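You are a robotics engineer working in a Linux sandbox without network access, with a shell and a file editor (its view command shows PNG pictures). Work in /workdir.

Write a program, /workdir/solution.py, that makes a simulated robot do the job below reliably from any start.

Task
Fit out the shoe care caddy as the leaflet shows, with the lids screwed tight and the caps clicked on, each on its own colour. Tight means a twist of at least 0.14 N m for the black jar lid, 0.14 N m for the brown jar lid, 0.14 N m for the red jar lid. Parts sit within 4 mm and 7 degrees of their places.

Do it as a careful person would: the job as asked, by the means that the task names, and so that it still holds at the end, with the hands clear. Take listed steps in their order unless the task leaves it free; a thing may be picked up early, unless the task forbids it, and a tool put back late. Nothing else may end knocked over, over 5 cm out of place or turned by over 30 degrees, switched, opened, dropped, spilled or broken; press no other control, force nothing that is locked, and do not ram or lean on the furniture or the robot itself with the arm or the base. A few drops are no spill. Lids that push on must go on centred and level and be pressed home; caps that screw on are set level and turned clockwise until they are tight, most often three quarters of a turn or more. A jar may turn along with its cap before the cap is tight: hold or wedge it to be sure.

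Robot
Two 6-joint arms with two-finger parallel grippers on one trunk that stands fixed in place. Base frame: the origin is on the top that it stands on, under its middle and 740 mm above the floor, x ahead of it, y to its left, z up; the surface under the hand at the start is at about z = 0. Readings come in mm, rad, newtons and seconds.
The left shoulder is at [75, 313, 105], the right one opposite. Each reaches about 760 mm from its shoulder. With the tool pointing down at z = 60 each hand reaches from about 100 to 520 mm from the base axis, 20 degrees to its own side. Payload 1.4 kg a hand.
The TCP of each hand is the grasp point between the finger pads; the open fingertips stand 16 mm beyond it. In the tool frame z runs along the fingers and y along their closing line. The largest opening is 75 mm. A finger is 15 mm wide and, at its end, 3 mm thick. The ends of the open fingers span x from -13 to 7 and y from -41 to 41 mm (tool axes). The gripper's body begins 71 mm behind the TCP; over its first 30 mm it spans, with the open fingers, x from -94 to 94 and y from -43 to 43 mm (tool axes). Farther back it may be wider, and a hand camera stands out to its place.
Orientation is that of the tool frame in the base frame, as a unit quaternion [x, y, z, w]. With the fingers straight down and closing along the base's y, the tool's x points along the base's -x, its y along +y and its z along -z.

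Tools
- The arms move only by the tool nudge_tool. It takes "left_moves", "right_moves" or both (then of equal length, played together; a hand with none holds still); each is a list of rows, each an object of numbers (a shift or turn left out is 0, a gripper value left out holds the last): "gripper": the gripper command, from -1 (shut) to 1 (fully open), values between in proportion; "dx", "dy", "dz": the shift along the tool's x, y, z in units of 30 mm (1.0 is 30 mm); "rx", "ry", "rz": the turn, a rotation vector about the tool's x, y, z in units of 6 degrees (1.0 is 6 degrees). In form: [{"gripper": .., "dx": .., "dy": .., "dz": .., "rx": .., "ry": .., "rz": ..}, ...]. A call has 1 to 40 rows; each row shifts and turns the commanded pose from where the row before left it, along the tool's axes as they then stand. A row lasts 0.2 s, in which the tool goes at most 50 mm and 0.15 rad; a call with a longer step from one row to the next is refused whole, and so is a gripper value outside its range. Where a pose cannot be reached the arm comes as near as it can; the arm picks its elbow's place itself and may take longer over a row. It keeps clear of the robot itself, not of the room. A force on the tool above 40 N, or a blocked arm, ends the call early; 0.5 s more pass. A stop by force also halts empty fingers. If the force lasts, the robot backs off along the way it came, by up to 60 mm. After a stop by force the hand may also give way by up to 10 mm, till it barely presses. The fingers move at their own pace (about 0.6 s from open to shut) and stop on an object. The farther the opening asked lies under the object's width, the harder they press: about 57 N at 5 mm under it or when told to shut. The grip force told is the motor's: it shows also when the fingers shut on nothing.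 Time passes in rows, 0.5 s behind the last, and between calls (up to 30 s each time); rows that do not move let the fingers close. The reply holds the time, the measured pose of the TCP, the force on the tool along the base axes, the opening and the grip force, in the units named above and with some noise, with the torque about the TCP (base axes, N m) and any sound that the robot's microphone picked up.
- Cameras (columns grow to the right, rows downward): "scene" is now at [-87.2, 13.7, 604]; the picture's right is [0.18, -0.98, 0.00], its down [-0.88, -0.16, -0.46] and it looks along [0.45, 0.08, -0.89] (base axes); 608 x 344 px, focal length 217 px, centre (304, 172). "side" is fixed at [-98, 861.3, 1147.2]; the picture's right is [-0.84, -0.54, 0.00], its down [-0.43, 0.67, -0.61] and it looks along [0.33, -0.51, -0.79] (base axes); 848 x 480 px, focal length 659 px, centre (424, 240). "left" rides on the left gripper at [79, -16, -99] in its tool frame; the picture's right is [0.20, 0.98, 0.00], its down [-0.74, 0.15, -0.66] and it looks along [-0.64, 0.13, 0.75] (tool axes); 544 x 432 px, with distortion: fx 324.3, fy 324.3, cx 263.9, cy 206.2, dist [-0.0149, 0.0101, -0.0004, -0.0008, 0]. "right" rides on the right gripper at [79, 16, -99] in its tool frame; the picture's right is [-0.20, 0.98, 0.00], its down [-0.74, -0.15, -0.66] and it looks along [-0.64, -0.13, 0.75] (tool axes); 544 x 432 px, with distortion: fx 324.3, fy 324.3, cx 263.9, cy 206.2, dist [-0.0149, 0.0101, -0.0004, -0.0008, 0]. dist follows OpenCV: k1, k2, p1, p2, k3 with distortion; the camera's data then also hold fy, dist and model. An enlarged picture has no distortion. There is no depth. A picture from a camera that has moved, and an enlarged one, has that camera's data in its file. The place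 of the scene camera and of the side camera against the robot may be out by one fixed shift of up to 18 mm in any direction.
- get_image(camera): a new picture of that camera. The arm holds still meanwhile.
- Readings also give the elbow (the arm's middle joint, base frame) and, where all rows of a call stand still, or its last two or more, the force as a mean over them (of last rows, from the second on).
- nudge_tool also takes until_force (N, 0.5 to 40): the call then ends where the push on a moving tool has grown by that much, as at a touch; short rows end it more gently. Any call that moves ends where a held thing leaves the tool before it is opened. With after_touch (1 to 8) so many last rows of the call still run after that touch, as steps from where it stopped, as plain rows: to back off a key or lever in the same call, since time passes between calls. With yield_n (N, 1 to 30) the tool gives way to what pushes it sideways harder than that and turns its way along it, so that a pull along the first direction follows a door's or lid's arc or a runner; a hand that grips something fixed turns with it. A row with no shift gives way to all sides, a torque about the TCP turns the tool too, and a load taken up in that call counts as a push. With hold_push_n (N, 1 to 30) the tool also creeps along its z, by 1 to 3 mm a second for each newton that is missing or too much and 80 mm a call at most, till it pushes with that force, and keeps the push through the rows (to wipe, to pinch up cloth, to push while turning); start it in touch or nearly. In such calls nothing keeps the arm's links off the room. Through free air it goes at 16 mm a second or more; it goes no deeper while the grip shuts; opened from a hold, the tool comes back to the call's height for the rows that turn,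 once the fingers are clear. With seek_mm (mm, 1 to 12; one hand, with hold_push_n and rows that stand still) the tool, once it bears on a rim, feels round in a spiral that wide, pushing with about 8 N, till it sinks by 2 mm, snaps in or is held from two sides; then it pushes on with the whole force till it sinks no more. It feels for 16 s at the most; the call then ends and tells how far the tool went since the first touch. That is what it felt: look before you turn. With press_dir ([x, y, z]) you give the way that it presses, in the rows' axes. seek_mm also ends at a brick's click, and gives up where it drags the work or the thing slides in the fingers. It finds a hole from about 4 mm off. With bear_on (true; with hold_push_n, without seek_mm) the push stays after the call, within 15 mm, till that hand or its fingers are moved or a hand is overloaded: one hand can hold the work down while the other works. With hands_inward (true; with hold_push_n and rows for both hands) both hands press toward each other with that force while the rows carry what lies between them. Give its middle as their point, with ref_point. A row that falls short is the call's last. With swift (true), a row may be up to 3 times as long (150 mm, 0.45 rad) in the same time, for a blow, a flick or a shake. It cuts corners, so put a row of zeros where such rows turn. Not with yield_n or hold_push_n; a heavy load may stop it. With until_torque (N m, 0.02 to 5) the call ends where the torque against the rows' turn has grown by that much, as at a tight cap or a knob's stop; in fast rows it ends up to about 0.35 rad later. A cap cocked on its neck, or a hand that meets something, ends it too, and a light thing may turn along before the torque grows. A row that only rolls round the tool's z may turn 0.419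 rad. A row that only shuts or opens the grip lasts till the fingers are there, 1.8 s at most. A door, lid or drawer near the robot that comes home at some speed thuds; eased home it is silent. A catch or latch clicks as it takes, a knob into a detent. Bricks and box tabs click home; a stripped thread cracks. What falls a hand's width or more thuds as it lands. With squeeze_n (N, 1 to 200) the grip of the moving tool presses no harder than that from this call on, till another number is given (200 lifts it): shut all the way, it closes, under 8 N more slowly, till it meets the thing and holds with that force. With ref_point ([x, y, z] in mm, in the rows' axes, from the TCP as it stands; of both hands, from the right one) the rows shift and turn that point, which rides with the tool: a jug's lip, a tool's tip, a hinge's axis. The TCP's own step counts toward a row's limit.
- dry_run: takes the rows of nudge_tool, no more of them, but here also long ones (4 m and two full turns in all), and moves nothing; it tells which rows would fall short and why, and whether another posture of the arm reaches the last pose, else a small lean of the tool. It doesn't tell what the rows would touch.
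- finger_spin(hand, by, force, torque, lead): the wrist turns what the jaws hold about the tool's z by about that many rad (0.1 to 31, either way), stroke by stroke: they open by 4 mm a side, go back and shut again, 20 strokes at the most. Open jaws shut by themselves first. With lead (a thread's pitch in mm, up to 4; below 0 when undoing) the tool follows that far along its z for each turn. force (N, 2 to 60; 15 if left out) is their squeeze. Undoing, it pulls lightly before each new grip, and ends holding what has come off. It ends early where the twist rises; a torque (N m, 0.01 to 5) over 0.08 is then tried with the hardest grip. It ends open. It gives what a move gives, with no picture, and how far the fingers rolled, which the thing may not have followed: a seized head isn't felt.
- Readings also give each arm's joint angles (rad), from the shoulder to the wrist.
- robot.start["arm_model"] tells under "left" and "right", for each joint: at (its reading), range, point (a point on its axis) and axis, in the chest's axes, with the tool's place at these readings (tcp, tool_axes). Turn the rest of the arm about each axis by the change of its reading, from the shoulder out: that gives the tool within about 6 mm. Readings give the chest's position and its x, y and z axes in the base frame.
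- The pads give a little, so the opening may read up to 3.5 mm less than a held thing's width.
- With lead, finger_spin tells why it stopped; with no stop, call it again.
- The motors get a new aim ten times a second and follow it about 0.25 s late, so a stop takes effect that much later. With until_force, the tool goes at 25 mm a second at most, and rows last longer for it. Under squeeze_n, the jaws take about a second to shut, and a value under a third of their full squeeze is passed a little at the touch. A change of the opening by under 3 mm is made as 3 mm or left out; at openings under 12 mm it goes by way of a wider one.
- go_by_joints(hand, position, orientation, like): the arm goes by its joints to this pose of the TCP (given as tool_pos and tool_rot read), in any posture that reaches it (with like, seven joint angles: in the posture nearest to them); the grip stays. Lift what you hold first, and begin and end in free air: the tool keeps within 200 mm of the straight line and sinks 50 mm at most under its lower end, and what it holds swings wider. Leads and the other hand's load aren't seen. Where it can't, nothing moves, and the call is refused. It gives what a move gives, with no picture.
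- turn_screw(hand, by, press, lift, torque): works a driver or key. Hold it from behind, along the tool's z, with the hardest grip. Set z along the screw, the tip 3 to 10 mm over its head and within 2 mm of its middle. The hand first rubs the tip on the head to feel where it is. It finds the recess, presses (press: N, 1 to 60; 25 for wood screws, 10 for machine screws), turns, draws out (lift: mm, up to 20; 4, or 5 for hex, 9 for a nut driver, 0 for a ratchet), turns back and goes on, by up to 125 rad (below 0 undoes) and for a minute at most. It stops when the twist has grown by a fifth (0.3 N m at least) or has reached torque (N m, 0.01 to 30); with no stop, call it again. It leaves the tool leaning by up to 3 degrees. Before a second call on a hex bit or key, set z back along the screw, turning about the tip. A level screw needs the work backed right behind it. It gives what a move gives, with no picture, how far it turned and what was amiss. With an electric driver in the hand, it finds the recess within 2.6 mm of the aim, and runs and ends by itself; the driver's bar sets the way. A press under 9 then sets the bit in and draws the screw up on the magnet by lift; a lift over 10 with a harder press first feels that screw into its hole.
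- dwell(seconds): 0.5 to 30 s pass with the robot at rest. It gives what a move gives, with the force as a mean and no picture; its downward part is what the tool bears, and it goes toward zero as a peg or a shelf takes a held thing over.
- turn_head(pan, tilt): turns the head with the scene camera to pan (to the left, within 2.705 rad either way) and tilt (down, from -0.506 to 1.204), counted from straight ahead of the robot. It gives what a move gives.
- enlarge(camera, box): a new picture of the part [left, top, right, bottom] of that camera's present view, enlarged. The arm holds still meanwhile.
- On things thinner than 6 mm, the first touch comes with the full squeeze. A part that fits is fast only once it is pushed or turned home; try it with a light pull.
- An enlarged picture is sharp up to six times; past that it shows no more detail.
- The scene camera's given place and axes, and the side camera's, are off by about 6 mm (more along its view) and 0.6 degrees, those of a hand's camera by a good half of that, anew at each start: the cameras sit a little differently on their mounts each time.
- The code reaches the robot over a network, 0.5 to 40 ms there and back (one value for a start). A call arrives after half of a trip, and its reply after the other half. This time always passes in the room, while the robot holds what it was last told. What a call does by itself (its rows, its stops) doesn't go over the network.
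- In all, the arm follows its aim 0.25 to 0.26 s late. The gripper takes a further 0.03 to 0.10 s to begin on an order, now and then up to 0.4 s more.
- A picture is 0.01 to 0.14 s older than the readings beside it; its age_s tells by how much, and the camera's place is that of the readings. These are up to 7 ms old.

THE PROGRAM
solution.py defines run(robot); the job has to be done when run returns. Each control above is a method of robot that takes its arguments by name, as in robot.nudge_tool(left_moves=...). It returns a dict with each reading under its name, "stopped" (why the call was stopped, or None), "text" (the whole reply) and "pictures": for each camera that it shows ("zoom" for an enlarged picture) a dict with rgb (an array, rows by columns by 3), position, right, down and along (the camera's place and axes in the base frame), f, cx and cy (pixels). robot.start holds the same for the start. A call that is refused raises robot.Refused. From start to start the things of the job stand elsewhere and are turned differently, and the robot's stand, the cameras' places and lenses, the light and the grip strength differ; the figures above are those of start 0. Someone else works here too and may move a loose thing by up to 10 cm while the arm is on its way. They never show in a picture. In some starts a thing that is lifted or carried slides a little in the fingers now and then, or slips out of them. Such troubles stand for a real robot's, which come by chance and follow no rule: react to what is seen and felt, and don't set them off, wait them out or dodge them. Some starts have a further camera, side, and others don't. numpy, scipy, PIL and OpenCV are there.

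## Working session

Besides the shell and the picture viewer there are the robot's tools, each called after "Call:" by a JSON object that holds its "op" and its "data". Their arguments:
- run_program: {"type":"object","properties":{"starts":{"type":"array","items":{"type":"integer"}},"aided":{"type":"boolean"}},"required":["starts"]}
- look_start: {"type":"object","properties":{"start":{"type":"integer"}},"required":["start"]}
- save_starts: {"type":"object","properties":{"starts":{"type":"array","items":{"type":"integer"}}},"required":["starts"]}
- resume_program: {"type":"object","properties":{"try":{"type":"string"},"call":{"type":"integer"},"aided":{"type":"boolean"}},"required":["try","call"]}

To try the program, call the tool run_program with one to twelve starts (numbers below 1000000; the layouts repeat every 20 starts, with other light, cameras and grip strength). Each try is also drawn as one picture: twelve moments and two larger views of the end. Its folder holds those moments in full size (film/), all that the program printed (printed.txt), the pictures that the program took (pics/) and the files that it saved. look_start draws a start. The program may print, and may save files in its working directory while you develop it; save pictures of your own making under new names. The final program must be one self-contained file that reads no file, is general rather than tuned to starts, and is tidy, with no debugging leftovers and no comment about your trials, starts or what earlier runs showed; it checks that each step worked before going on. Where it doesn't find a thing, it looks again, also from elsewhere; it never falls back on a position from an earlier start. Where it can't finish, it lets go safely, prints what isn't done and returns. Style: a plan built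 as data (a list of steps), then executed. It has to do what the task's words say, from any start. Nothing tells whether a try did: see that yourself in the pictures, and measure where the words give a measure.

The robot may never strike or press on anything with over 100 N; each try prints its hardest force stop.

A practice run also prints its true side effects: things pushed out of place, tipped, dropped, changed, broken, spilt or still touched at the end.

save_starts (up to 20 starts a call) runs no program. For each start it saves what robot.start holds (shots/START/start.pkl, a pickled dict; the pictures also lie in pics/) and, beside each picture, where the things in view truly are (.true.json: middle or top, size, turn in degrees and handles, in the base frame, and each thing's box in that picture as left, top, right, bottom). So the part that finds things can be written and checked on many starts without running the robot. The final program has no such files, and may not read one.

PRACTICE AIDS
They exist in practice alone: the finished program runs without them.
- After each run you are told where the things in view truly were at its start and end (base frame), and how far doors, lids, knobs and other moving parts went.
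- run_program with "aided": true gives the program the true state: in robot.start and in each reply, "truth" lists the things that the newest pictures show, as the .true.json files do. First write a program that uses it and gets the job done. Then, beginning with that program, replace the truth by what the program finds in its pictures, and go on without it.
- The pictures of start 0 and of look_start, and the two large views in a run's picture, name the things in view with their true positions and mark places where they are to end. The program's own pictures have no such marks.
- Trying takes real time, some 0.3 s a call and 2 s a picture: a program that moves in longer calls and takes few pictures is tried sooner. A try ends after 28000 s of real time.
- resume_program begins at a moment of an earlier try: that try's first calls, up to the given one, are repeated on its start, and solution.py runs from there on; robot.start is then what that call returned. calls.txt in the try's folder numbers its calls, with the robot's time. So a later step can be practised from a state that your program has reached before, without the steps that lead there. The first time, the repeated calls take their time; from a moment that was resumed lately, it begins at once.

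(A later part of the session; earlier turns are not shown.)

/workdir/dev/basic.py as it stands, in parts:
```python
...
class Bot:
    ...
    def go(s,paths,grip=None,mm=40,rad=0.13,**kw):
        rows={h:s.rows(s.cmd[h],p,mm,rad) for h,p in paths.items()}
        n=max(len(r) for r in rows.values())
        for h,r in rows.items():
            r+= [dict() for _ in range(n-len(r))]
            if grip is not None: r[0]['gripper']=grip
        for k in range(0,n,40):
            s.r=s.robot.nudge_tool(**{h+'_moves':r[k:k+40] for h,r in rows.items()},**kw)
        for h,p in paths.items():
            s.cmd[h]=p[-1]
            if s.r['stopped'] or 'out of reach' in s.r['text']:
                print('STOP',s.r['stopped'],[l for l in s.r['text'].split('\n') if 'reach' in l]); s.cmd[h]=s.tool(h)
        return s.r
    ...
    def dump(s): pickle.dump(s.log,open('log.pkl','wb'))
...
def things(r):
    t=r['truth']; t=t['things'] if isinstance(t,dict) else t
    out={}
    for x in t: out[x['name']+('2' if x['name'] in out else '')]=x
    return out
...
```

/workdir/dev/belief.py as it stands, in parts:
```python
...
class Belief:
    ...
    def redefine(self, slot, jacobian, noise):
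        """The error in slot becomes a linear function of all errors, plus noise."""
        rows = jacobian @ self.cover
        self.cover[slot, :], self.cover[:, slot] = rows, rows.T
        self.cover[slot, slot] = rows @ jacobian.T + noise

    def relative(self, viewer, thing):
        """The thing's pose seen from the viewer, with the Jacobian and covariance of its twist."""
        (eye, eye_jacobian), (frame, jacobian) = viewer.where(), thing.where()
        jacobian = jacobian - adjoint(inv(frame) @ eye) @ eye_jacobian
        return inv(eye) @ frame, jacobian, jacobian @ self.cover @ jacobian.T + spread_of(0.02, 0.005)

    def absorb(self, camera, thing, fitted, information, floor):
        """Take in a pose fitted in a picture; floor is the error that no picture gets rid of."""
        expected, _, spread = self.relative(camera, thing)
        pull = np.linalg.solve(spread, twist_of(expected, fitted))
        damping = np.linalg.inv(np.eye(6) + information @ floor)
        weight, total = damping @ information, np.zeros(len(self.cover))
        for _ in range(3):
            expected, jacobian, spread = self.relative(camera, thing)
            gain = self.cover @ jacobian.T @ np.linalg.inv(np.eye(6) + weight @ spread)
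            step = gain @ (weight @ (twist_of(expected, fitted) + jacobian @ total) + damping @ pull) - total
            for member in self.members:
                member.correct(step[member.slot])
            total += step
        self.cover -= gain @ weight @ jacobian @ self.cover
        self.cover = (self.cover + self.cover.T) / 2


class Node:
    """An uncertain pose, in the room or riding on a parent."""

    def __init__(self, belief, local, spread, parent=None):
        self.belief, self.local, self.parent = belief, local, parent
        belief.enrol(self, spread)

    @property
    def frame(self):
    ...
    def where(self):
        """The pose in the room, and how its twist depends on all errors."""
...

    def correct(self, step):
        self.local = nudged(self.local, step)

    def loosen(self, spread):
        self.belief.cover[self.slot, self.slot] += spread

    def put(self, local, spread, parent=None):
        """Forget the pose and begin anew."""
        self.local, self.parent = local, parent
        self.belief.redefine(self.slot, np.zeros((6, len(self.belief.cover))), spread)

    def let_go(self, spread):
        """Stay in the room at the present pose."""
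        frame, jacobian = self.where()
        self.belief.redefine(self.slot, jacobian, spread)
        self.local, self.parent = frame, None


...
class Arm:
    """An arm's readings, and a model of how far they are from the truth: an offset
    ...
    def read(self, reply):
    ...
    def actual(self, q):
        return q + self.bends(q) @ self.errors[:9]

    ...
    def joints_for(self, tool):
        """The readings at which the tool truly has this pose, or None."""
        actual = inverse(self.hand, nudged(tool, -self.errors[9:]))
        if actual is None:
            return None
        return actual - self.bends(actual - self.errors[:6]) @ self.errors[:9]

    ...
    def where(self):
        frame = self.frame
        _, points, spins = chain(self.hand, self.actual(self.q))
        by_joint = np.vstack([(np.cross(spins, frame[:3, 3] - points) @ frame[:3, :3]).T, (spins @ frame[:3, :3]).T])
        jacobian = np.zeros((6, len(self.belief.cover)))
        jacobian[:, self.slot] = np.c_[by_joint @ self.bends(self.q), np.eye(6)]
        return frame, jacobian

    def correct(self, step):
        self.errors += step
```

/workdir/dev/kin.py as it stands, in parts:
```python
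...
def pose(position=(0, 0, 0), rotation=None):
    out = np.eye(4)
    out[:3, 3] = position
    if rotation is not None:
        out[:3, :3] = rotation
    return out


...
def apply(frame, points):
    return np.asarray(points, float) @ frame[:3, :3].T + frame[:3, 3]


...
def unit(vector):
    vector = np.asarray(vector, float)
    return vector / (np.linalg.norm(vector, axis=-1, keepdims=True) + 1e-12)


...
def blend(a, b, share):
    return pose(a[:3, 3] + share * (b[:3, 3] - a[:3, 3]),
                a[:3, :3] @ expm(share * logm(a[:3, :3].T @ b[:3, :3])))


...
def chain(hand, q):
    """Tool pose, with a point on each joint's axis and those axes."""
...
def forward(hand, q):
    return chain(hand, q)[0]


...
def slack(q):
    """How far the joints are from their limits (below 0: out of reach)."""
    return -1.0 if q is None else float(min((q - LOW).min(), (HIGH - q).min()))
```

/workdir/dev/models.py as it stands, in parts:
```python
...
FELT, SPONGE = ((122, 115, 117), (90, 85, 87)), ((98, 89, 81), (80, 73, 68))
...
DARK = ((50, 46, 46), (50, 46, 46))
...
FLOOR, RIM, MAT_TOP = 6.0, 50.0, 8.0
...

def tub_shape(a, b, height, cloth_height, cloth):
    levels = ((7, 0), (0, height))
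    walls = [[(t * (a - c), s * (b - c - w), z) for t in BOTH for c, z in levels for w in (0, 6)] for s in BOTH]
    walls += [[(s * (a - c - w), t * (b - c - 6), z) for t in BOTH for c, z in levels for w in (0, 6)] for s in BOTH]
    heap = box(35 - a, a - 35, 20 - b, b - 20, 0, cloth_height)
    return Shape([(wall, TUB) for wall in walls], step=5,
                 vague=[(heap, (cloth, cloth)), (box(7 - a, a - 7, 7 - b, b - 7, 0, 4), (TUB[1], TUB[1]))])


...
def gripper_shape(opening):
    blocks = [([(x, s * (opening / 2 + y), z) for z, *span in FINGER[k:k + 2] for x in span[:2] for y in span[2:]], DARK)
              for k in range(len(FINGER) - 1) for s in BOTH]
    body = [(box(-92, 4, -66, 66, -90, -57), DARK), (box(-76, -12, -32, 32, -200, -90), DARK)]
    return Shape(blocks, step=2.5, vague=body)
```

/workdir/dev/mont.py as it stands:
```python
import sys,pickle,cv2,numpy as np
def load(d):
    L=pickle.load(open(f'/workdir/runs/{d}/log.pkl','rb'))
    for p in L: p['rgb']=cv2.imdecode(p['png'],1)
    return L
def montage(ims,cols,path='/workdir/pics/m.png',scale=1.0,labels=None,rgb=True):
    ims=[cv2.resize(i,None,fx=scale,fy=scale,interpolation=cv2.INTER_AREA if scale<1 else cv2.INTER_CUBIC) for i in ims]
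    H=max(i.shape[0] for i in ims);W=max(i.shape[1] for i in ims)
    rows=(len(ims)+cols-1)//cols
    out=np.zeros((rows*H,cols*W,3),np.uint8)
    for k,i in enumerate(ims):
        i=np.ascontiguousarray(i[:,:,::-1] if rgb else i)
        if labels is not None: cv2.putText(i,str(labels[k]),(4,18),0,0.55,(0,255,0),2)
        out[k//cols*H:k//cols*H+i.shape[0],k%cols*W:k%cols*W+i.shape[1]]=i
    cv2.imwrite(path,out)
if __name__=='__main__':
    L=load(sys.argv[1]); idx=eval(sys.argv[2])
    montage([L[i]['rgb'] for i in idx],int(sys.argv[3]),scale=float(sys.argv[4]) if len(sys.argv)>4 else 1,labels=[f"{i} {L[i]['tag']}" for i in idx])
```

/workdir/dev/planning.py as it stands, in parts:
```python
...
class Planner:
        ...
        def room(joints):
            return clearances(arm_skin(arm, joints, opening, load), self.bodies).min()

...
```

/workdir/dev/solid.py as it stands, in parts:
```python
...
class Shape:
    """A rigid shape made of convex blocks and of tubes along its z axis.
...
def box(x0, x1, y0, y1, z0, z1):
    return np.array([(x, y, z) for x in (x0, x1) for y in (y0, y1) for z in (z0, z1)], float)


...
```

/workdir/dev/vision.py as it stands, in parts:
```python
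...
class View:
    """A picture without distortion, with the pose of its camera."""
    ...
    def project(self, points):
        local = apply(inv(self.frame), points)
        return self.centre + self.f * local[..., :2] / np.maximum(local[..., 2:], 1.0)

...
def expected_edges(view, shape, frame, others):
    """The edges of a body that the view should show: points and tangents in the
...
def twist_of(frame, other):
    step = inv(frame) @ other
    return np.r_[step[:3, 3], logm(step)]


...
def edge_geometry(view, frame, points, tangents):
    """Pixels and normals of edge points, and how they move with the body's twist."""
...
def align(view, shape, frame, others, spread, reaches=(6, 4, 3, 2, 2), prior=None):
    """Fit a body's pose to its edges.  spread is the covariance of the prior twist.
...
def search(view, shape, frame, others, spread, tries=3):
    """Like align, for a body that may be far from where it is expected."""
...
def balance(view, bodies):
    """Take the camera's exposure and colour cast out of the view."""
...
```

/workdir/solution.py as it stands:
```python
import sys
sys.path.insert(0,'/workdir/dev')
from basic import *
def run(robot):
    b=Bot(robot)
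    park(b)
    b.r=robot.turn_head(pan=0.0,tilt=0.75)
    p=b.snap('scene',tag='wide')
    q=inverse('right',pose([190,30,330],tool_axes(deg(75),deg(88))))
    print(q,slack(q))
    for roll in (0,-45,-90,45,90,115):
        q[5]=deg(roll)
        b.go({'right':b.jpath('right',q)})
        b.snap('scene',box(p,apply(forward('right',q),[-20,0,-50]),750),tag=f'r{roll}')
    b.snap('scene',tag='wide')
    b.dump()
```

View /workdir/start0/pics/000_side.png

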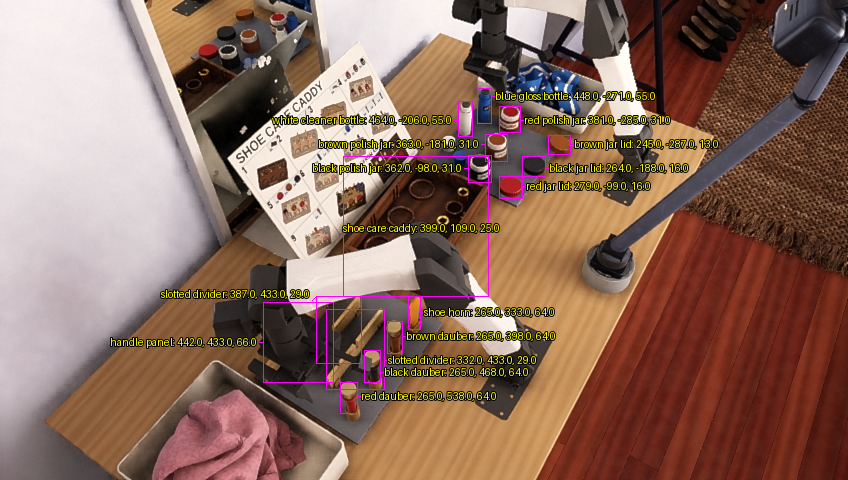

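```bash
cd /workdir/dev; python mont.py 005_start4 "[0,1,2,3]" 2 1.3; cat ../runs/005_start4/solution.py; python -c "
from mont import *
L=load('005_start4')
for p in L: print(p['tag'],p['box'],p['f'],p['rgb'].shape, p['position'])
"; cat h4.py h5.py
```

```text
import sys
sys.path.insert(0,'/workdir/dev')
from basic import *
def run(robot):
    b=Bot(robot)
    T=things(robot.start)
    c=np.array(T['shoe care caddy']['centre'])
    park(b)
    b.r=robot.turn_head(pan=0.0,tilt=1.0)
    p=b.snap('scene',tag='wide')
    b.snap('scene',box(p,c,650),tag='caddy')
    j=np.array(T['black polish jar']['centre']);
    b.snap('scene',box(p,[380,-260,20],600),tag='right')
    b.snap('scene',box(p,[350,400,20],600),tag='left')
    b.snap('scene',box(p,[600,80,150],800),tag='leaf')
    for x in (270,400,520):
        for y in (-140,-330):
            b.snap('scene',box(p,[x,y,20],1200),tag='rz')
    for n in ['handle panel','slotted divider','brown dauber','red dauber']:
        if n in T: b.snap('scene',box(p,T[n]['centre'],1200),tag=n)
    for s in (-1,1):
        b.snap('scene',box(p,c+[s*60,0,0],1200),tag='cz')
    b.dump()
wide None 222.1 (344, 608, 3) [-77.6  -0.  611.6]
caddy [155.78644771568847, 117.89655735864145, 363.5353707926115, 235.43871120479528] 650.1 (344, 608, 3) [-77.6  -0.  611.6]
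right [268.89389809562704, 88.52991184647189, 493.95523142896036, 215.86724517980522] 599.7 (344, 608, 3) [-77.6  -0.  611.6]
left [69.4705477414152, 95.88565555807827, 294.5318810747485, 223.2229888914116] 600.1 (344, 608, 3) [-77.6  -0.  611.6]
leaf [195.9209947093764, 29.524525960039426, 364.7169947093764, 125.02752596003941] 799.9 (344, 608, 3) [-77.6  -0.  611.6]
rz [293.01419865976953, 148.673401939787, 405.5448653264362, 212.34206860645364] 1200.2 (344, 608, 3) [-77.6  -0.  611.6]
rz [354.5477936137796, 148.64192608771998, 467.0784602804463, 212.31059275438662] 1199.2 (344, 608, 3) [-77.6  -0.  611.6]
rz [288.79107774706586, 115.71430335273165, 401.3217444137325, 179.3829700193983] 1199.3 (344, 608, 3) [-77.6  -0.  611.6]
rz [344.61746978193065, 115.68823251738853, 457.1481364485973, 179.35689918405518] 1199.3 (344, 608, 3) [-77.6  -0.  611.6]
rz [285.5333663988492, 90.2896868869666, 398.06403306551584, 153.95835355363326] 1199.2 (344, 608, 3) [-77.6  -0.  611.6]
rz [336.95712304777413, 90.2674382719624, 449.4877897144408, 153.93610493862906] 1200.2 (344, 608, 3) [-77.6  -0.  611.6]
handle panel [117.60171418622389, 97.19064922136614, 230.13238085289055, 160.8593158880328] 1199.3 (344, 608, 3) [-77.6  -0.  611.6]
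slotted divider [117.87435158954102, 117.13943794217523, 230.40501825620768, 180.8081046088419] 1199.3 (344, 608, 3) [-77.6  -0.  611.6]
brown dauber [110.78148224315964, 142.57872607150247, 223.3121489098263, 206.2473927381691] 1200.2 (344, 608, 3) [-77.6  -0.  611.6]
red dauber [62.61982423722711, 142.60295939682788, 175.15049090389377, 206.27162606349452] 1199.2 (344, 608, 3) [-77.6  -0.  611.6]
cz [201.21726353289745, 162.19724803712816, 313.7479301995641, 225.8659147037948] 1199.3 (344, 608, 3) [-77.6  -0.  611.6]
cz [205.3780088343189, 129.03076481631183, 317.90867550098557, 192.69943148297847] 1199.3 (344, 608, 3) [-77.6  -0.  611.6]
from bundle import *
import g6,g3,os,time
WH=((232,226,222),(205,198,195))
def bin_(cloth):
  def make(g):
    a,b,h,t,c=g['a'],g['b'],g['h'],g['t'],g['c']
    B=[([(x*(a-k*c),s*(b-k*c-w),z) for x in(-1,1) for k,z in((1,0),(0,h)) for w in(0,t)],WH) for s in(-1,1)]
    B+=[([(s*(a-k*c-w),y*(b-k*c-t),z) for y in(-1,1) for k,z in((1,0),(0,h)) for w in(0,t)],WH) for s in(-1,1)]
    B+=[(box(-a+35,a-35,-b+20,b-20,0,g['k']),(cloth,cloth)),(box(-a+c,a-c,-b+c,b-c,0,4),((170,165,155),)*2)]
    return Shape(B,step=5)
  return make
def leaflet(g):
    w,s,h=g['w'],g['s'],g['h']
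    return Shape([([(x+d,y,z) for x,z in((0,0),(s,h)) for y in(-w,w) for d in(0,4)],((228,220,222),)*2)],step=6)
def mat(g): return Shape([(box(-g['a'],g['a'],-g['b'],g['b'],0,8),((112,110,124),(85,83,95)))],step=5)
if __name__=='__main__':
  items=[('rbin',bin_((25,75,160)),dict(a=152,b=82,h=55,t=5,c=5,k=40),[360,-430],[0,-8,8,-16,16],'a b h c t'),
       ('lbin',bin_((185,115,135)),dict(a=160,b=118,h=105,t=5,c=5,k=90),[340,720],[0,-8,8,-16,16],'a b h c t'),
       ('leaf',leaflet,dict(w=212,s=146,h=267),[520,100],[0,-6,6],'w s h'),
       ('mat',mat,dict(a=120,b=120),[330,-200],[0,-6,6],'a b')]
  D={i[0]:[] for i in items}; ims=[]
  for st in [0,1,2,3,4,5,7,8,9,10]:
    L=load(f'005_start{st}'); cam,T=g6.headcal(L); head=View(L[0],cam); balance(head,[])
    s=pickle.load(open(f'/workdir/shots/{st}/start.pkl','rb'))
    t=T['shoe care caddy'];F=pose(t['centre'][:2]+[0],rot('z',deg(t['yaw'])))
    views=[head]
    if 'side' in s['pictures']:
        v=View(s['pictures']['side']); Ad=adjoint(inv(F)@v.frame)
        F2,inf,sh,n=search(v,g3.S,F,[],Ad@np.diag([15,15,15,.007,.007,.007])**2@Ad.T); v.frame=F@inv(F2)@v.frame
        if sh>0.5: views.append(v)
    B=[];out=[]
    for name,make,G,c,yaws,free in items:
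        S=make(G);t0=time.time()
        r=scan(head,S,[pose(c+[0],rot('z',deg(y))) for y in yaws],[],200,8,1)
        F0=r[0][1]; sp=np.diag([8,8,.5,.001,.001,.06])**2
        F1,_,sh,n=search(head,S,F0,[],sp); B.append((S,F1))
        out.append(f"{name} {r[0][0]:.2f} {F1[:2,3].round()} {np.degrees(logm(F1)[2]):.0f} {sh:.2f} {time.time()-t0:.1f}s")
        for v in views: D[name].append([v,F1,[],np.diag([3,3,.5,.001,.001,.01])**2,F1])
    print(st,' | '.join(out)); ims.append(overlay(head,B,scale=1.5,crop=[0,20,608,230]))
  montage(ims,2)
  for name,make,G,c,yaws,free in items: bundle(make,G,free.split(),D[name],verbose=False,iters=7,reaches=(5,4,4,3,2))
from bundle import *
import g6,g3,g7,os,time,h4
MAT=((112,110,124),(85,83,95));HOLD=((225,170,105),(175,115,55));BL=((150,92,48),(105,60,28))
def rack(g):
    B=[(box(-g['a'],g['a'],g['y0'],g['y1'],0,8),MAT)]
    B+=[(box(s*g['bx0'],s*g['bx1'],y+t*g['bi'],y+t*g['bo'],8,g['bz']),BL) for s in(-1,1) for t in(-1,1) for y in(0,-55,-110)]
    x,y=100,-177
    for s in(-1,1): B+=[(box(x-g['lo'],x+g['lo'],y+s*g['wi'],y+s*g['wo'],8,g['hz']),HOLD),(box(x+s*g['li'],x+s*g['lo'],y-g['wi'],y+g['wi'],8,g['hz']),HOLD)]
    return Shape(B,[(x,y,g['ri'],g['ro'],8,g['dz'],HOLD) for x in(35,-35,-105)],step=3)
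def cap(c): return lambda g: Shape(tubes=[(0,0,0,g['r'],0,g['h'],c)],step=2)
GR=dict(a=146,y0=-216,y1=22,bx0=66,bx1=82,bi=3.5,bo=8.5,bz=18,lo=16,li=13.5,wo=7,wi=4,hz=36,ri=9.5,ro=12.3,dz=36)
parts=lambda R:[(g7.panel(dict(n=3.6,d=21.5,L=141,H=42,t=3,x=47.5,sh=111,top=62,hx=43,h0=70,h1=96,Z=116)),R@pose([0,0,8]))]+[(g7.divider(dict(n=3.7,d=21,L=86,H=42,t=3)),R@pose([0,y,8])) for y in(-55,-110)]+[(g7.dauber(c)(dict(r0=7.65,z1=82,r1=12,z2=94,r2=12,r3=13.3)),R@pose([x,-177,8])) for c,x in(('brown',35),('black',-35),('red',-105))]+[(g7.horn(dict(x0=11,x1=11,z1=40,x2=17.7,z2=92,x3=15,z3=105,x4=7,Z=112,t=2)),R@pose([100,-177,8]))]
D=[];DC={'w':[],'b':[]};DB=[];ims=[]
CC=dict(w=((235,230,232),(205,200,205)),b=((45,100,195),(25,70,150)))
LB=dict(a=160,b=108,h=100,t=5,c=4,k=95)
def lbin(g):
    a,b,h,t,c=g['a'],g['b'],g['h'],g['t'],g['c'];WH=h4.WH
    B=[([(x*(a-k*c),s*(b-k*c-w),z) for x in(-1,1) for k,z in((1,0),(0,h)) for w in(0,t)],WH) for s in(-1,1)]
    B+=[([(s*(a-k*c-w),y*(b-k*c-t),z) for y in(-1,1) for k,z in((1,0),(0,h)) for w in(0,t)],WH) for s in(-1,1)]
    return Shape(B,step=5,vague=[(box(-a+35,a-35,-b+20,b-20,0,g['k']),((185,115,135),)*2)])
for st in [0,1,2,3,4,5,7,8,9,10]:
    L=load(f'005_start{st}'); cam,T=g6.headcal(L); t=T['handle panel']
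    R=pose(t['centre'][:2]+[0],rot('z',deg(t['yaw']))); sp=np.diag([3,3,1,.004,.004,.01])**2
    for i in (3,12,13):
        v=View(L[i],cam); balance(v,[(rack(GR),R)]+parts(R)); F,_,sh,n=search(v,rack(GR),R,parts(R),sp); D.append([v,F,parts(F),sp,R])
    head=View(L[0],cam); balance(head,[]); S=lbin(LB)
    r=scan(head,S,[pose([340,700,0],rot('z',deg(y))) for y in (-6,0,6)],[(rack(GR),R)]+parts(R),200,8,1)
    F1,_,sh,n=search(head,S,r[0][1],[],np.diag([8,8,.5,.001,.001,.04])**2); DB.append([head,F1,parts(R),np.diag([6,6,.5,.001,.001,.02])**2,F1])
    v=View(L[2],cam); balance(v,[]); o=[]
    for c in CC:
        S=cap(CC[c])(dict(r=14,h=24)); t0=time.time()
        r=scan(v,S,[pose([420,-200,4])],[],200,3,5); best=None
        for sc,F0 in r:
            sp=np.diag([3,3,4,.01,.01,.01])**2
            F,_,sh,n=search(v,S,F0,[],sp,1); cf=colour_fit(v,S,F,[])
            if best is None or sh*cf>best[0]: best=(sh*cf,sh,cf,sc,F)
        o.append((np.array(best[:4]),best[4][:3,3],round(time.time()-t0,1)))
        if best[1]>0.5:
            for p in L[5:11]:
                w=View(p,cam)
                if w.inside(w.project(best[4][:3,3]),40): DC[c].append([w,search(w,S,best[4],[],sp)[0],[],sp,best[4]])
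    print(st,F1[:2,3],o)
G=bundle(rack,GR,list(GR),D,verbose=False,iters=6,reaches=(5,4,3,2))
LB=bundle(lbin,LB,'a b h t c'.split(),DB,verbose=False,iters=8,reaches=(6,6,5,4,3,2))
for c in CC: bundle(cap(CC[c]),dict(r=14,h=24),['r','h'],DC[c],verbose=False)
montage([overlay(d[0],[(rack(G),d[1])]+d[2],scale=1.5) for d in D[3:6]]+[overlay(DB[1][0],[(lbin(LB),DB[1][1])],scale=4,crop=[0,50,220,180])],2)
```

View /workdir/pics/m.png

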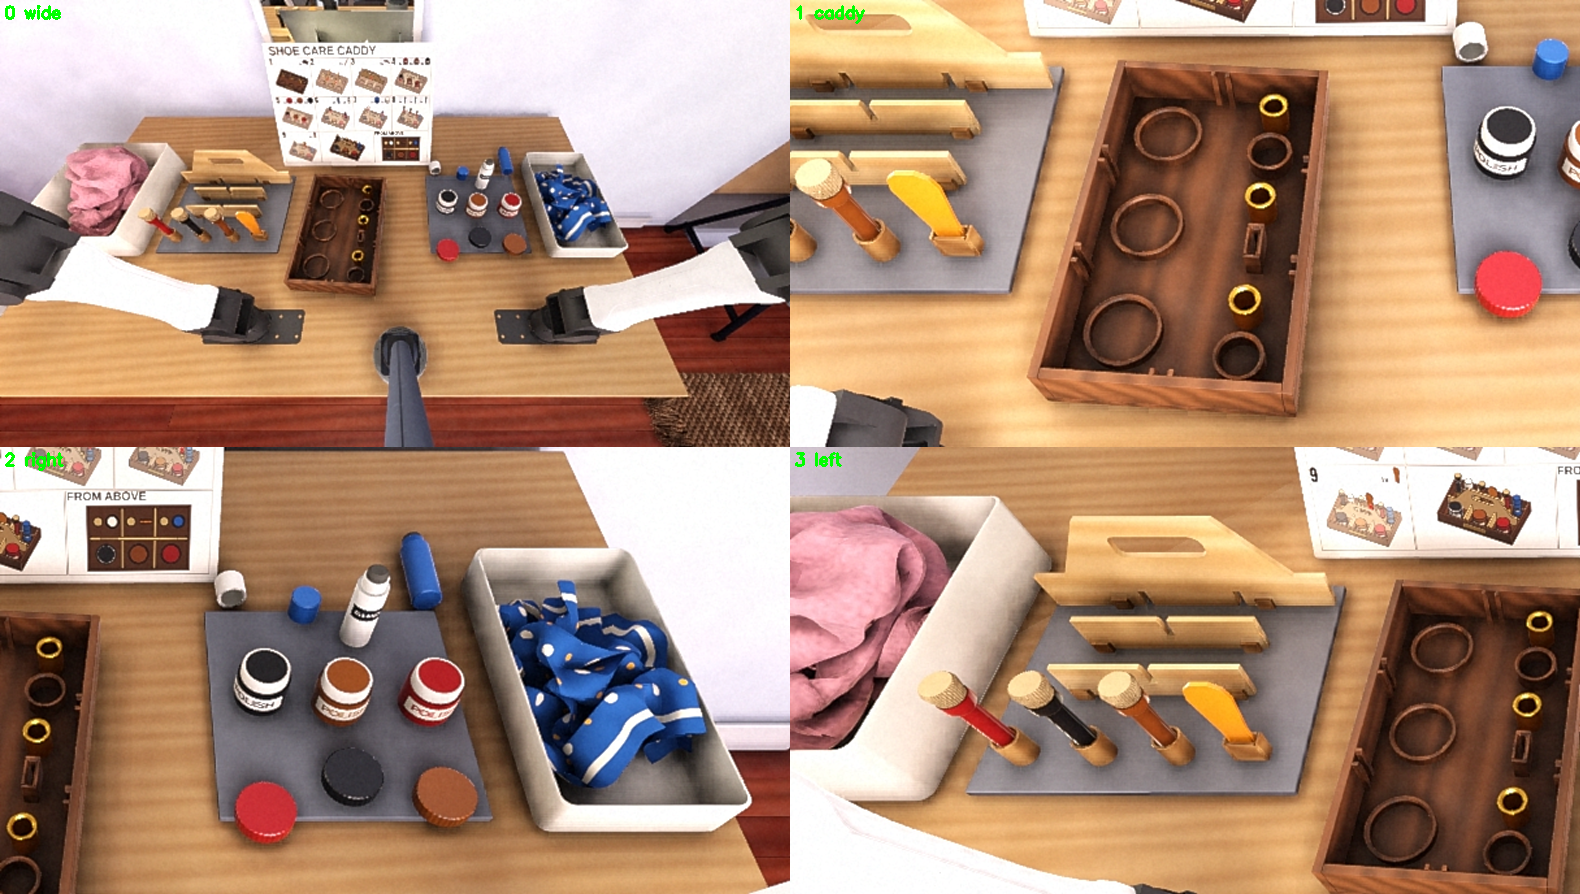

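```bash
cd /workdir/dev; python - <<'EOF'
import re
s=open('belief.py').read()
old=s[s.index("    def absorb"):s.index("class Node")]
new='''    def absorb(self, camera, thing, fitted, information, trust=1.0):
        """Take in a pose that was fitted with the present belief as its prior."""
        expected, _, spread = self.relative(camera, thing)
        pull = trust * np.linalg.solve(spread, twist_of(expected, fitted))
        weight, total = trust * information, np.zeros(len(self.cover))
        for _ in range(3):
            expected, jacobian, spread = self.relative(camera, thing)
            gain = self.cover @ jacobian.T @ np.linalg.inv(np.eye(6) + weight @ spread)
            step = gain @ (weight @ (twist_of(expected, fitted) + jacobian @ total) + pull) - total
            for member in self.members:
                member.correct(step[member.slot])
            total += step
        self.cover -= gain @ weight @ jacobian @ self.cover
        self.cover = (self.cover + self.cover.T) / 2


'''
s=s.replace(old,new)
s=s.replace('''    def let_go(self, spread):
        """Stay in the room at the present pose."""
        frame, jacobian = self.where()
        self.belief.redefine(self.slot, jacobian, spread)
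        self.local, self.parent = frame, None
''','''    def ride(self, parent, spread):
        """Keep the present pose, but go with another parent (None: the room) from now on."""
        local, jacobian = self.where() if parent is None else self.belief.relative(parent, self)[:2]
        self.belief.redefine(self.slot, jacobian, spread)
        self.local, self.parent = local, parent
''')
s=s.replace('''    def correct(self, step):
        self.errors += step
''','''    def correct(self, step):
        self.errors += step

    @property
    def shape(self):
        return gripper_shape(round(self.opening * 2) / 2)

    def links(self):
        """Rough bodies for the upper arm, the forearm and the wrist."""
        _, points, spins = chain(self.hand, self.actual(self.q))
        ways = unit(np.diff(points[1:5], axis=0))
        return [(shape, pose(point, np.array([np.cross(spins[1], way), spins[1], way]).T))
                for shape, point, way in zip(LINKS, points[1:], ways)]
''')
open('belief.py','w').write(s)
s=open('models.py').read()
s=s.replace('''def tub_shape''','''def mat_shape():
    return Shape([(box(-120.5, 120.5, -120, 120, 0, MAT_TOP), FELT)], step=5)


def tub_shape''')
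s+='''

LINKS = [Shape(vague=[(box(-45, 45, -48, 48, -40, length + 40), DARK)]) for length in (UPPER, FORE, WRIST)]
'''
open('models.py','w').write(s)
EOF
cat > rig.py <<'EOF'
from planning import *
from devlog import *  # dev

# --------------------------------------------------------------------- rig


class Trouble(Exception):
    """A step did not go as expected."""


@dataclass
class Fit:
    """A thing's pose as fitted in one view."""
    frame: np.ndarray
    information: np.ndarray
    share: float  # of the expected edges that were found
    count: int  # of the expected edges

    @property
    def good(self):
        return self.count >= 15 and self.share > 0.5


def rows_between(poses):
    """The rows of nudge_tool that lead from each pose to the next."""
    twists = [twist_of(a, b) / np.repeat([30.0, deg(6)], 3) for a, b in zip(poses, poses[1:])]
    return [dict(zip(("dx", "dy", "dz", "rx", "ry", "rz"), map(float, twist))) for twist in twists]


def eased(place, pace):
    """Poses along place(0..1) that start and stop gently, at most pace mm apart."""
    probes = [place(share) for share in np.linspace(0, 1, 7)]
    length = 6 * max(max(d, 330 * a) for d, a in map(gap, probes, probes[1:])) / pace
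    count = int(np.ceil(length + min(2.0, 0.5 * length) + 1e-6))
    speeds = np.minimum(np.minimum(np.arange(count), np.arange(count)[::-1]) + 1, 3)
    return [place(share) for share in np.cumsum(speeds) / speeds.sum()]


class Rig:
    """The robot with its cameras, and what is known of the things around it."""

    def __init__(self, robot):
        self.robot, self.belief, self.things = robot, Belief(), {}
        self.arms = [Arm(self.belief, hand) for hand in SIDE]
        self.head = Node(self.belief, np.eye(4), np.zeros((6, 6)))
        self.wide = None
        for arm in self.arms:
            arm.read(robot.start)

    def call(self, control, **arguments):
        reply = getattr(self.robot, control)(**arguments)
        for arm in self.arms:
            arm.read(reply)
        log_call(self, control, arguments, reply)  # dev
        return reply

    # ---- moving

    def nudge(self, arm, poses, grip=None, **options):
        """One call that leads the arm's reading through these poses; grip is an opening in mm."""
        rows = rows_between([arm.reading, *poses]) or [{}]
        if grip is not None:
            rows[0]["gripper"] = float(np.clip(grip / 37.5 - 1, -1, 1))
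        return self.call("nudge_tool", **{arm.hand + "_moves": rows}, **options)

    def follow(self, arm, stations, grip=None, pace=40.0):
        """Pass through these joint angles in free air."""
        poses = []
        for a, b in zip([arm.q, *stations], stations):
            poses += eased(lambda share: forward(arm.hand, a + share * (b - a)), pace)
        for first in range(0, len(poses), 40):
            stopped = self.nudge(arm, poses[first:first + 40], grip)["stopped"]
            if stopped:
                raise Trouble(f"the {arm.hand} arm was stopped on its way: {stopped}")

    def aim(self, arm, tool):
        """What the arm reads when its tool truly has this pose."""
        q = arm.joints_for(tool)
        if slack(q) < -0.02:
            raise Trouble(f"the {arm.hand} arm can't reach there")
        return forward(arm.hand, q)

    def glide(self, arm, tool, pace=12.0, grip=None, **options):
        """Take the tool along a straight line to a pose."""
        start = arm.frame
        poses = eased(lambda share: self.aim(arm, blend(start, tool, share)), max(pace, gap(start, tool)[0] / 30))
        return self.nudge(arm, poses, grip, **options)

    def grip(self, arm, opening, **options):
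        return self.nudge(arm, [], opening, **options)

    # ---- looking

    def bodies(self, *without):
        """The shapes and poses of all that is known, but for the given things and arms."""
        found = [(thing.shape, thing.frame) for thing in self.things.values() if thing.known and thing not in without]
        for arm in self.arms:
            found += [] if arm in without else [(arm.shape, arm.frame), *arm.links()]
        return found

    def view_of(self, camera, picture):
        view = View(picture, camera.frame)
        view.camera = camera
        balance(view, self.bodies())
        log_view(self, view, picture)  # dev
        return view

    def hand_view(self, arm):
        return self.view_of(arm.camera, self.robot.get_image(camera=arm.hand)["pictures"][arm.hand])

    def head_view(self, point, focal):
        """An enlarged view from the head around a point in the room."""
        self.wide.frame = self.head.frame
        half = self.wide.size / 2 * self.wide.f / focal
        middle = np.clip(self.wide.project(point), half, self.wide.size - half)
        reply = self.robot.enlarge(camera="scene", box=[*map(float, middle - half), *map(float, middle + half)])
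        return self.view_of(self.head, reply["pictures"]["zoom"])

    def fit(self, view, thing, doubt=0.0):
        """Fit a thing in a view, starting from the belief with some more doubt."""
        view.frame, frame = view.camera.frame, thing.frame
        spread, others = self.belief.relative(view.camera, thing)[2] + doubt, self.bodies(thing)
        points, tangents = expected_edges(view, thing.shape, frame, others)[:2]
        if len(points) < 8:
            return Fit(frame, np.zeros((6, 6)), 0.0, 0)
        jacobian = edge_geometry(view, frame, points, tangents)[2]
        blur = np.sqrt(np.mean(np.sum(jacobian @ spread * jacobian, 1)))
        fit = Fit(*align(view, thing.shape, frame, others, spread, (5, 3, 2, 2))) if blur < 2.5 else None
        if fit is None or fit.share < 0.75 and blur > 1.0:
            searched = Fit(*search(view, thing.shape, frame, others, spread))
            fit = searched if fit is None or searched.share > fit.share + 0.03 else fit
        log_fit(self, view, thing, fit, blur, spread)  # dev
        return fit

    def accept(self, view, thing, fit):
        """Correct the belief by a fit.  Neighbouring edges share their errors, so many count little more than a few."""
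        view.frame = view.camera.frame
        scale = view.f / np.linalg.norm(apply(fit.frame, thing.shape.middle) - view.frame[:3, 3])
        trust = min(1.0, 40 / fit.count) * 0.5 / (0.25 + (0.25 * scale) ** 2)
        self.belief.absorb(view.camera, thing, inv(view.frame) @ fit.frame, fit.information, min(trust, 1.0))

    def sight(self, view, thing, doubt=None):
        """Look for a thing where it should be, and take in what is seen."""
        fit = self.fit(view, thing, 0.0 if doubt is None else doubt)
        if fit.good:
            if doubt is not None:
                thing.loosen(doubt)
            self.accept(view, thing, fit)
        return fit
EOF
cat > devlog.py <<'EOF'
import os, pickle, time, cv2, numpy as np
from vision import *
np.set_printoptions(precision=2,suppress=True,linewidth=200)
class D: f=None; views=0; calls=0; clock=0; t0=time.time(); on=True
def log(*a):
    if not D.on: return
    if D.f is None: D.f=open('log.txt','a')
    print(*a,file=D.f,flush=True)
def log_call(rig,control,args,r):
    D.clock=r['clock']
    if not D.on: return
    hs=[h for h in SIDE if h+'_moves' in args or args.get('hand')==h]
    opt={k:v for k,v in args.items() if not k.endswith('_moves')}
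    for a in rig.arms:
        if a.hand in hs:
            rows=args.get(a.hand+'_moves',[]); g=[x['gripper'] for x in rows if 'gripper' in x]
            extra=[l for l in r['text'].split('\n') if l.strip() and not any(l.startswith(p) for p in('clock','left_','right_','chest','head'))]
            log(f"#{D.calls} t={r['clock']:.1f} {a.hand[0]} {control[:5]} n={len(rows)} {opt or ''} {'g=%.1f'%(37.5*(1+g[0])) if g else ''} tool={a.frame[:3,3]} F={a.force} M={a.moment} w={a.opening} ff={r[a.hand+'_finger_force']}",r['stopped'] or '',' | '.join(extra)[:400])
def log_view(rig,view,picture):
    D.views+=1; view.number=D.views
    if not D.on: return
    os.makedirs('v',exist_ok=True)
    p={k:v for k,v in picture.items() if k!='rgb'}; p['png']=cv2.imencode('.png',picture['rgb'])[1]
    p['frame']=view.frame; p['things']={n:t.frame for n,t in rig.things.items() if t.known}
    p['arms']={a.hand:(a.frame,a.opening,a.reading) for a in rig.arms}
    pickle.dump(p,open(f'v/{D.views}.pkl','wb'))
    log(f"view {D.views} #{D.calls} cam={view.frame[:3,3]} f={view.f:.0f} cpu={time.process_time():.0f} wall={time.time()-D.t0:.0f}")
def log_fit(rig,view,thing,fit,blur,spread):
    if not D.on: return
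    t=twist_of(thing.frame,fit.frame); name=getattr(thing,'name',None) or thing.hand
    log(f"   fit v{view.number} {name}: share {fit.share:.2f} n {fit.count} blur {blur:.1f} d {t[:3]} {np.degrees(t[3:])} chi {np.sqrt(t@np.linalg.solve(spread,t)):.1f}")
    with open(f'v/{view.number}.fits','ab') as f: pickle.dump((name,inv(view.frame)@fit.frame,fit.share,fit.count,inv(view.frame)@thing.frame),f)
class Counted:
    """Counts the calls, as calls.txt does."""
    def __init__(s,robot): s._r=robot; s.start=robot.start; s.Refused=getattr(robot,'Refused',Exception)
    def __getattr__(s,n):
        f=getattr(s._r,n)
        def g(**k):
            D.calls+=1
            return f(**k)
        return g
def checkpoint(job,tag):
    if not D.on: return
    os.makedirs('ck',exist_ok=True)
    robot=job.robot; job.robot=None
    pickle.dump((job,D.calls,D.views),open(f'ck/{D.calls}.pkl','wb')); job.robot=robot
    log(f'=== checkpoint {D.calls} {tag}')
EOF
head -20 ../runs/005_start4/calls.txt | cut -c1-200
```

```text
1 4.8 s nudge_tool
2 6.0 s turn_head
3 6.0 s get_image
4 6.0 s enlarge
5 6.0 s enlarge
6 6.1 s enlarge
7 6.1 s enlarge
8 6.1 s enlarge
9 6.2 s enlarge
10 6.2 s enlarge
11 6.2 s enlarge
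12 6.2 s enlarge
13 6.3 s enlarge
14 6.3 s enlarge
15 6.3 s enlarge
16 6.4 s enlarge
17 6.4 s enlarge
18 6.4 s enlarge
19 6.4 s enlarge
```

```bash
cd /workdir/dev; python - <<'EOF'
import pickle
from belief import *
np.set_printoptions(precision=3,suppress=True)
for st in range(0,20,3):
    try: s=pickle.load(open(f'/workdir/shots/{st}/start.pkl','rb'))
    except Exception as e: continue
    b=Belief()
    for h in SIDE:
        a=Arm(b,h); a.read(s); v=View(s['pictures'][h]); print(st,h,twist_of(a.camera.local,inv(a.reading)@v.told),v.f,s['pictures'][h].get('fy'),v.centre, s[h+'_tool_pos'])
print(s.keys()); print(s['text'][:1500])
EOF
```

```text
0 left [-1.568  1.186 -0.67  -0.001  0.     0.   ] 324.3 324.3 [263.4 205.7] [311.3, 552.8, 117.2]
0 right [0.276 0.245 0.081 0.    0.    0.001] 324.3 324.3 [263.4 205.7] [399.5, -297.6, 130.7]
3 left [-0.073 -0.45  -1.793 -0.001 -0.001  0.001] 324.3 324.3 [263.4 205.7] [245.6, 488.6, 129.4]
3 right [-0.048  0.28   0.21   0.     0.001  0.001] 324.3 324.3 [263.4 205.7] [398.6, -298.2, 130.8]
9 left [ 1.761  1.817 -0.337 -0.    -0.    -0.001] 324.3 324.3 [263.4 205.7] [261.6, 473.2, 121.0]
9 right [-0.183 -0.168  0.051 -0.001  0.     0.   ] 324.3 324.3 [263.4 205.7] [397.4, -297.8, 131.2]
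12 left [0.162 2.305 0.251 0.    0.    0.001] 324.3 324.3 [263.4 205.7] [388.7, 219.5, 128.1]
12 right [-0.125  0.237  0.017  0.002  0.001  0.001] 324.3 324.3 [263.4 205.7] [399.0, -298.2, 130.9]
15 left [-1.401  2.105  0.041 -0.     0.001 -0.   ] 324.3 324.3 [263.4 205.7] [308.7, 298.1, 125.1]
15 right [ 0.09  -0.121 -0.249 -0.002  0.001 -0.001] 324.3 324.3 [263.4 205.7] [397.4, -297.7, 123.3]
18 left [ 0.235 -0.458 -2.25   0.001  0.001  0.   ] 324.3 324.3 [263.4 205.7] [398.8, 297.7, 125.3]
18 right [-0.32   0.218  0.195  0.001  0.    -0.   ] 324.3 324.3 [263.4 205.7] [398.7, -297.8, 130.9]
dict_keys(['stopped', 'text', 'clock', 'left_tool_pos', 'left_tool_rot', 'left_force', 'left_moment', 'left_grip_width', 'left_finger_force', 'left_joint angles', 'left_elbow', 'right_tool_pos', 'right_tool_rot', 'right_force', 'right_moment', 'right_grip_width', 'right_finger_force', 'right_joint angles', 'right_elbow', 'chest position', 'chest axes', 'head pan, tilt', 'pictures', 'arm_model'])
clock: 0.0
left_tool_pos: [398.8, 297.7, 125.3]
left_tool_rot: [-0.001, 1.0, -0.002, 0.001]
left_force: [-0.7, -0.6, -0.5]
left_moment: [-0.02, 0.02, 0.0]
left_grip_width: 75.0
left_finger_force: 0.1
left_joint angles: [0.003, 0.433, 0.0, 1.295, 1.412, 1.567, 0.005]
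left_elbow: [191.0, 299.0, 344.9]
right_tool_pos: [398.7, -297.8, 130.9]
right_tool_rot: [-0.004, 1.0, 0.002, 0.001]
right_force: [-1.0, 0.3, 0.4]
right_moment: [0.0, 0.0, 0.02]
right_grip_width: 75.0
right_finger_force: 0.0
right_joint angles: [0.003, 0.435, 0.0, 1.269, 1.436, 1.567, -0.003]
right_elbow: [190.9, -298.8, 344.0]
chest position: [-0.0, 0.0, 104.9]
chest axes: [[1.0, 0.0, 0.0], [0.0, 1.0, 0.0], [0.0, 0.0, 1.0]]
head pan, tilt: [0.365, 0.981]
```

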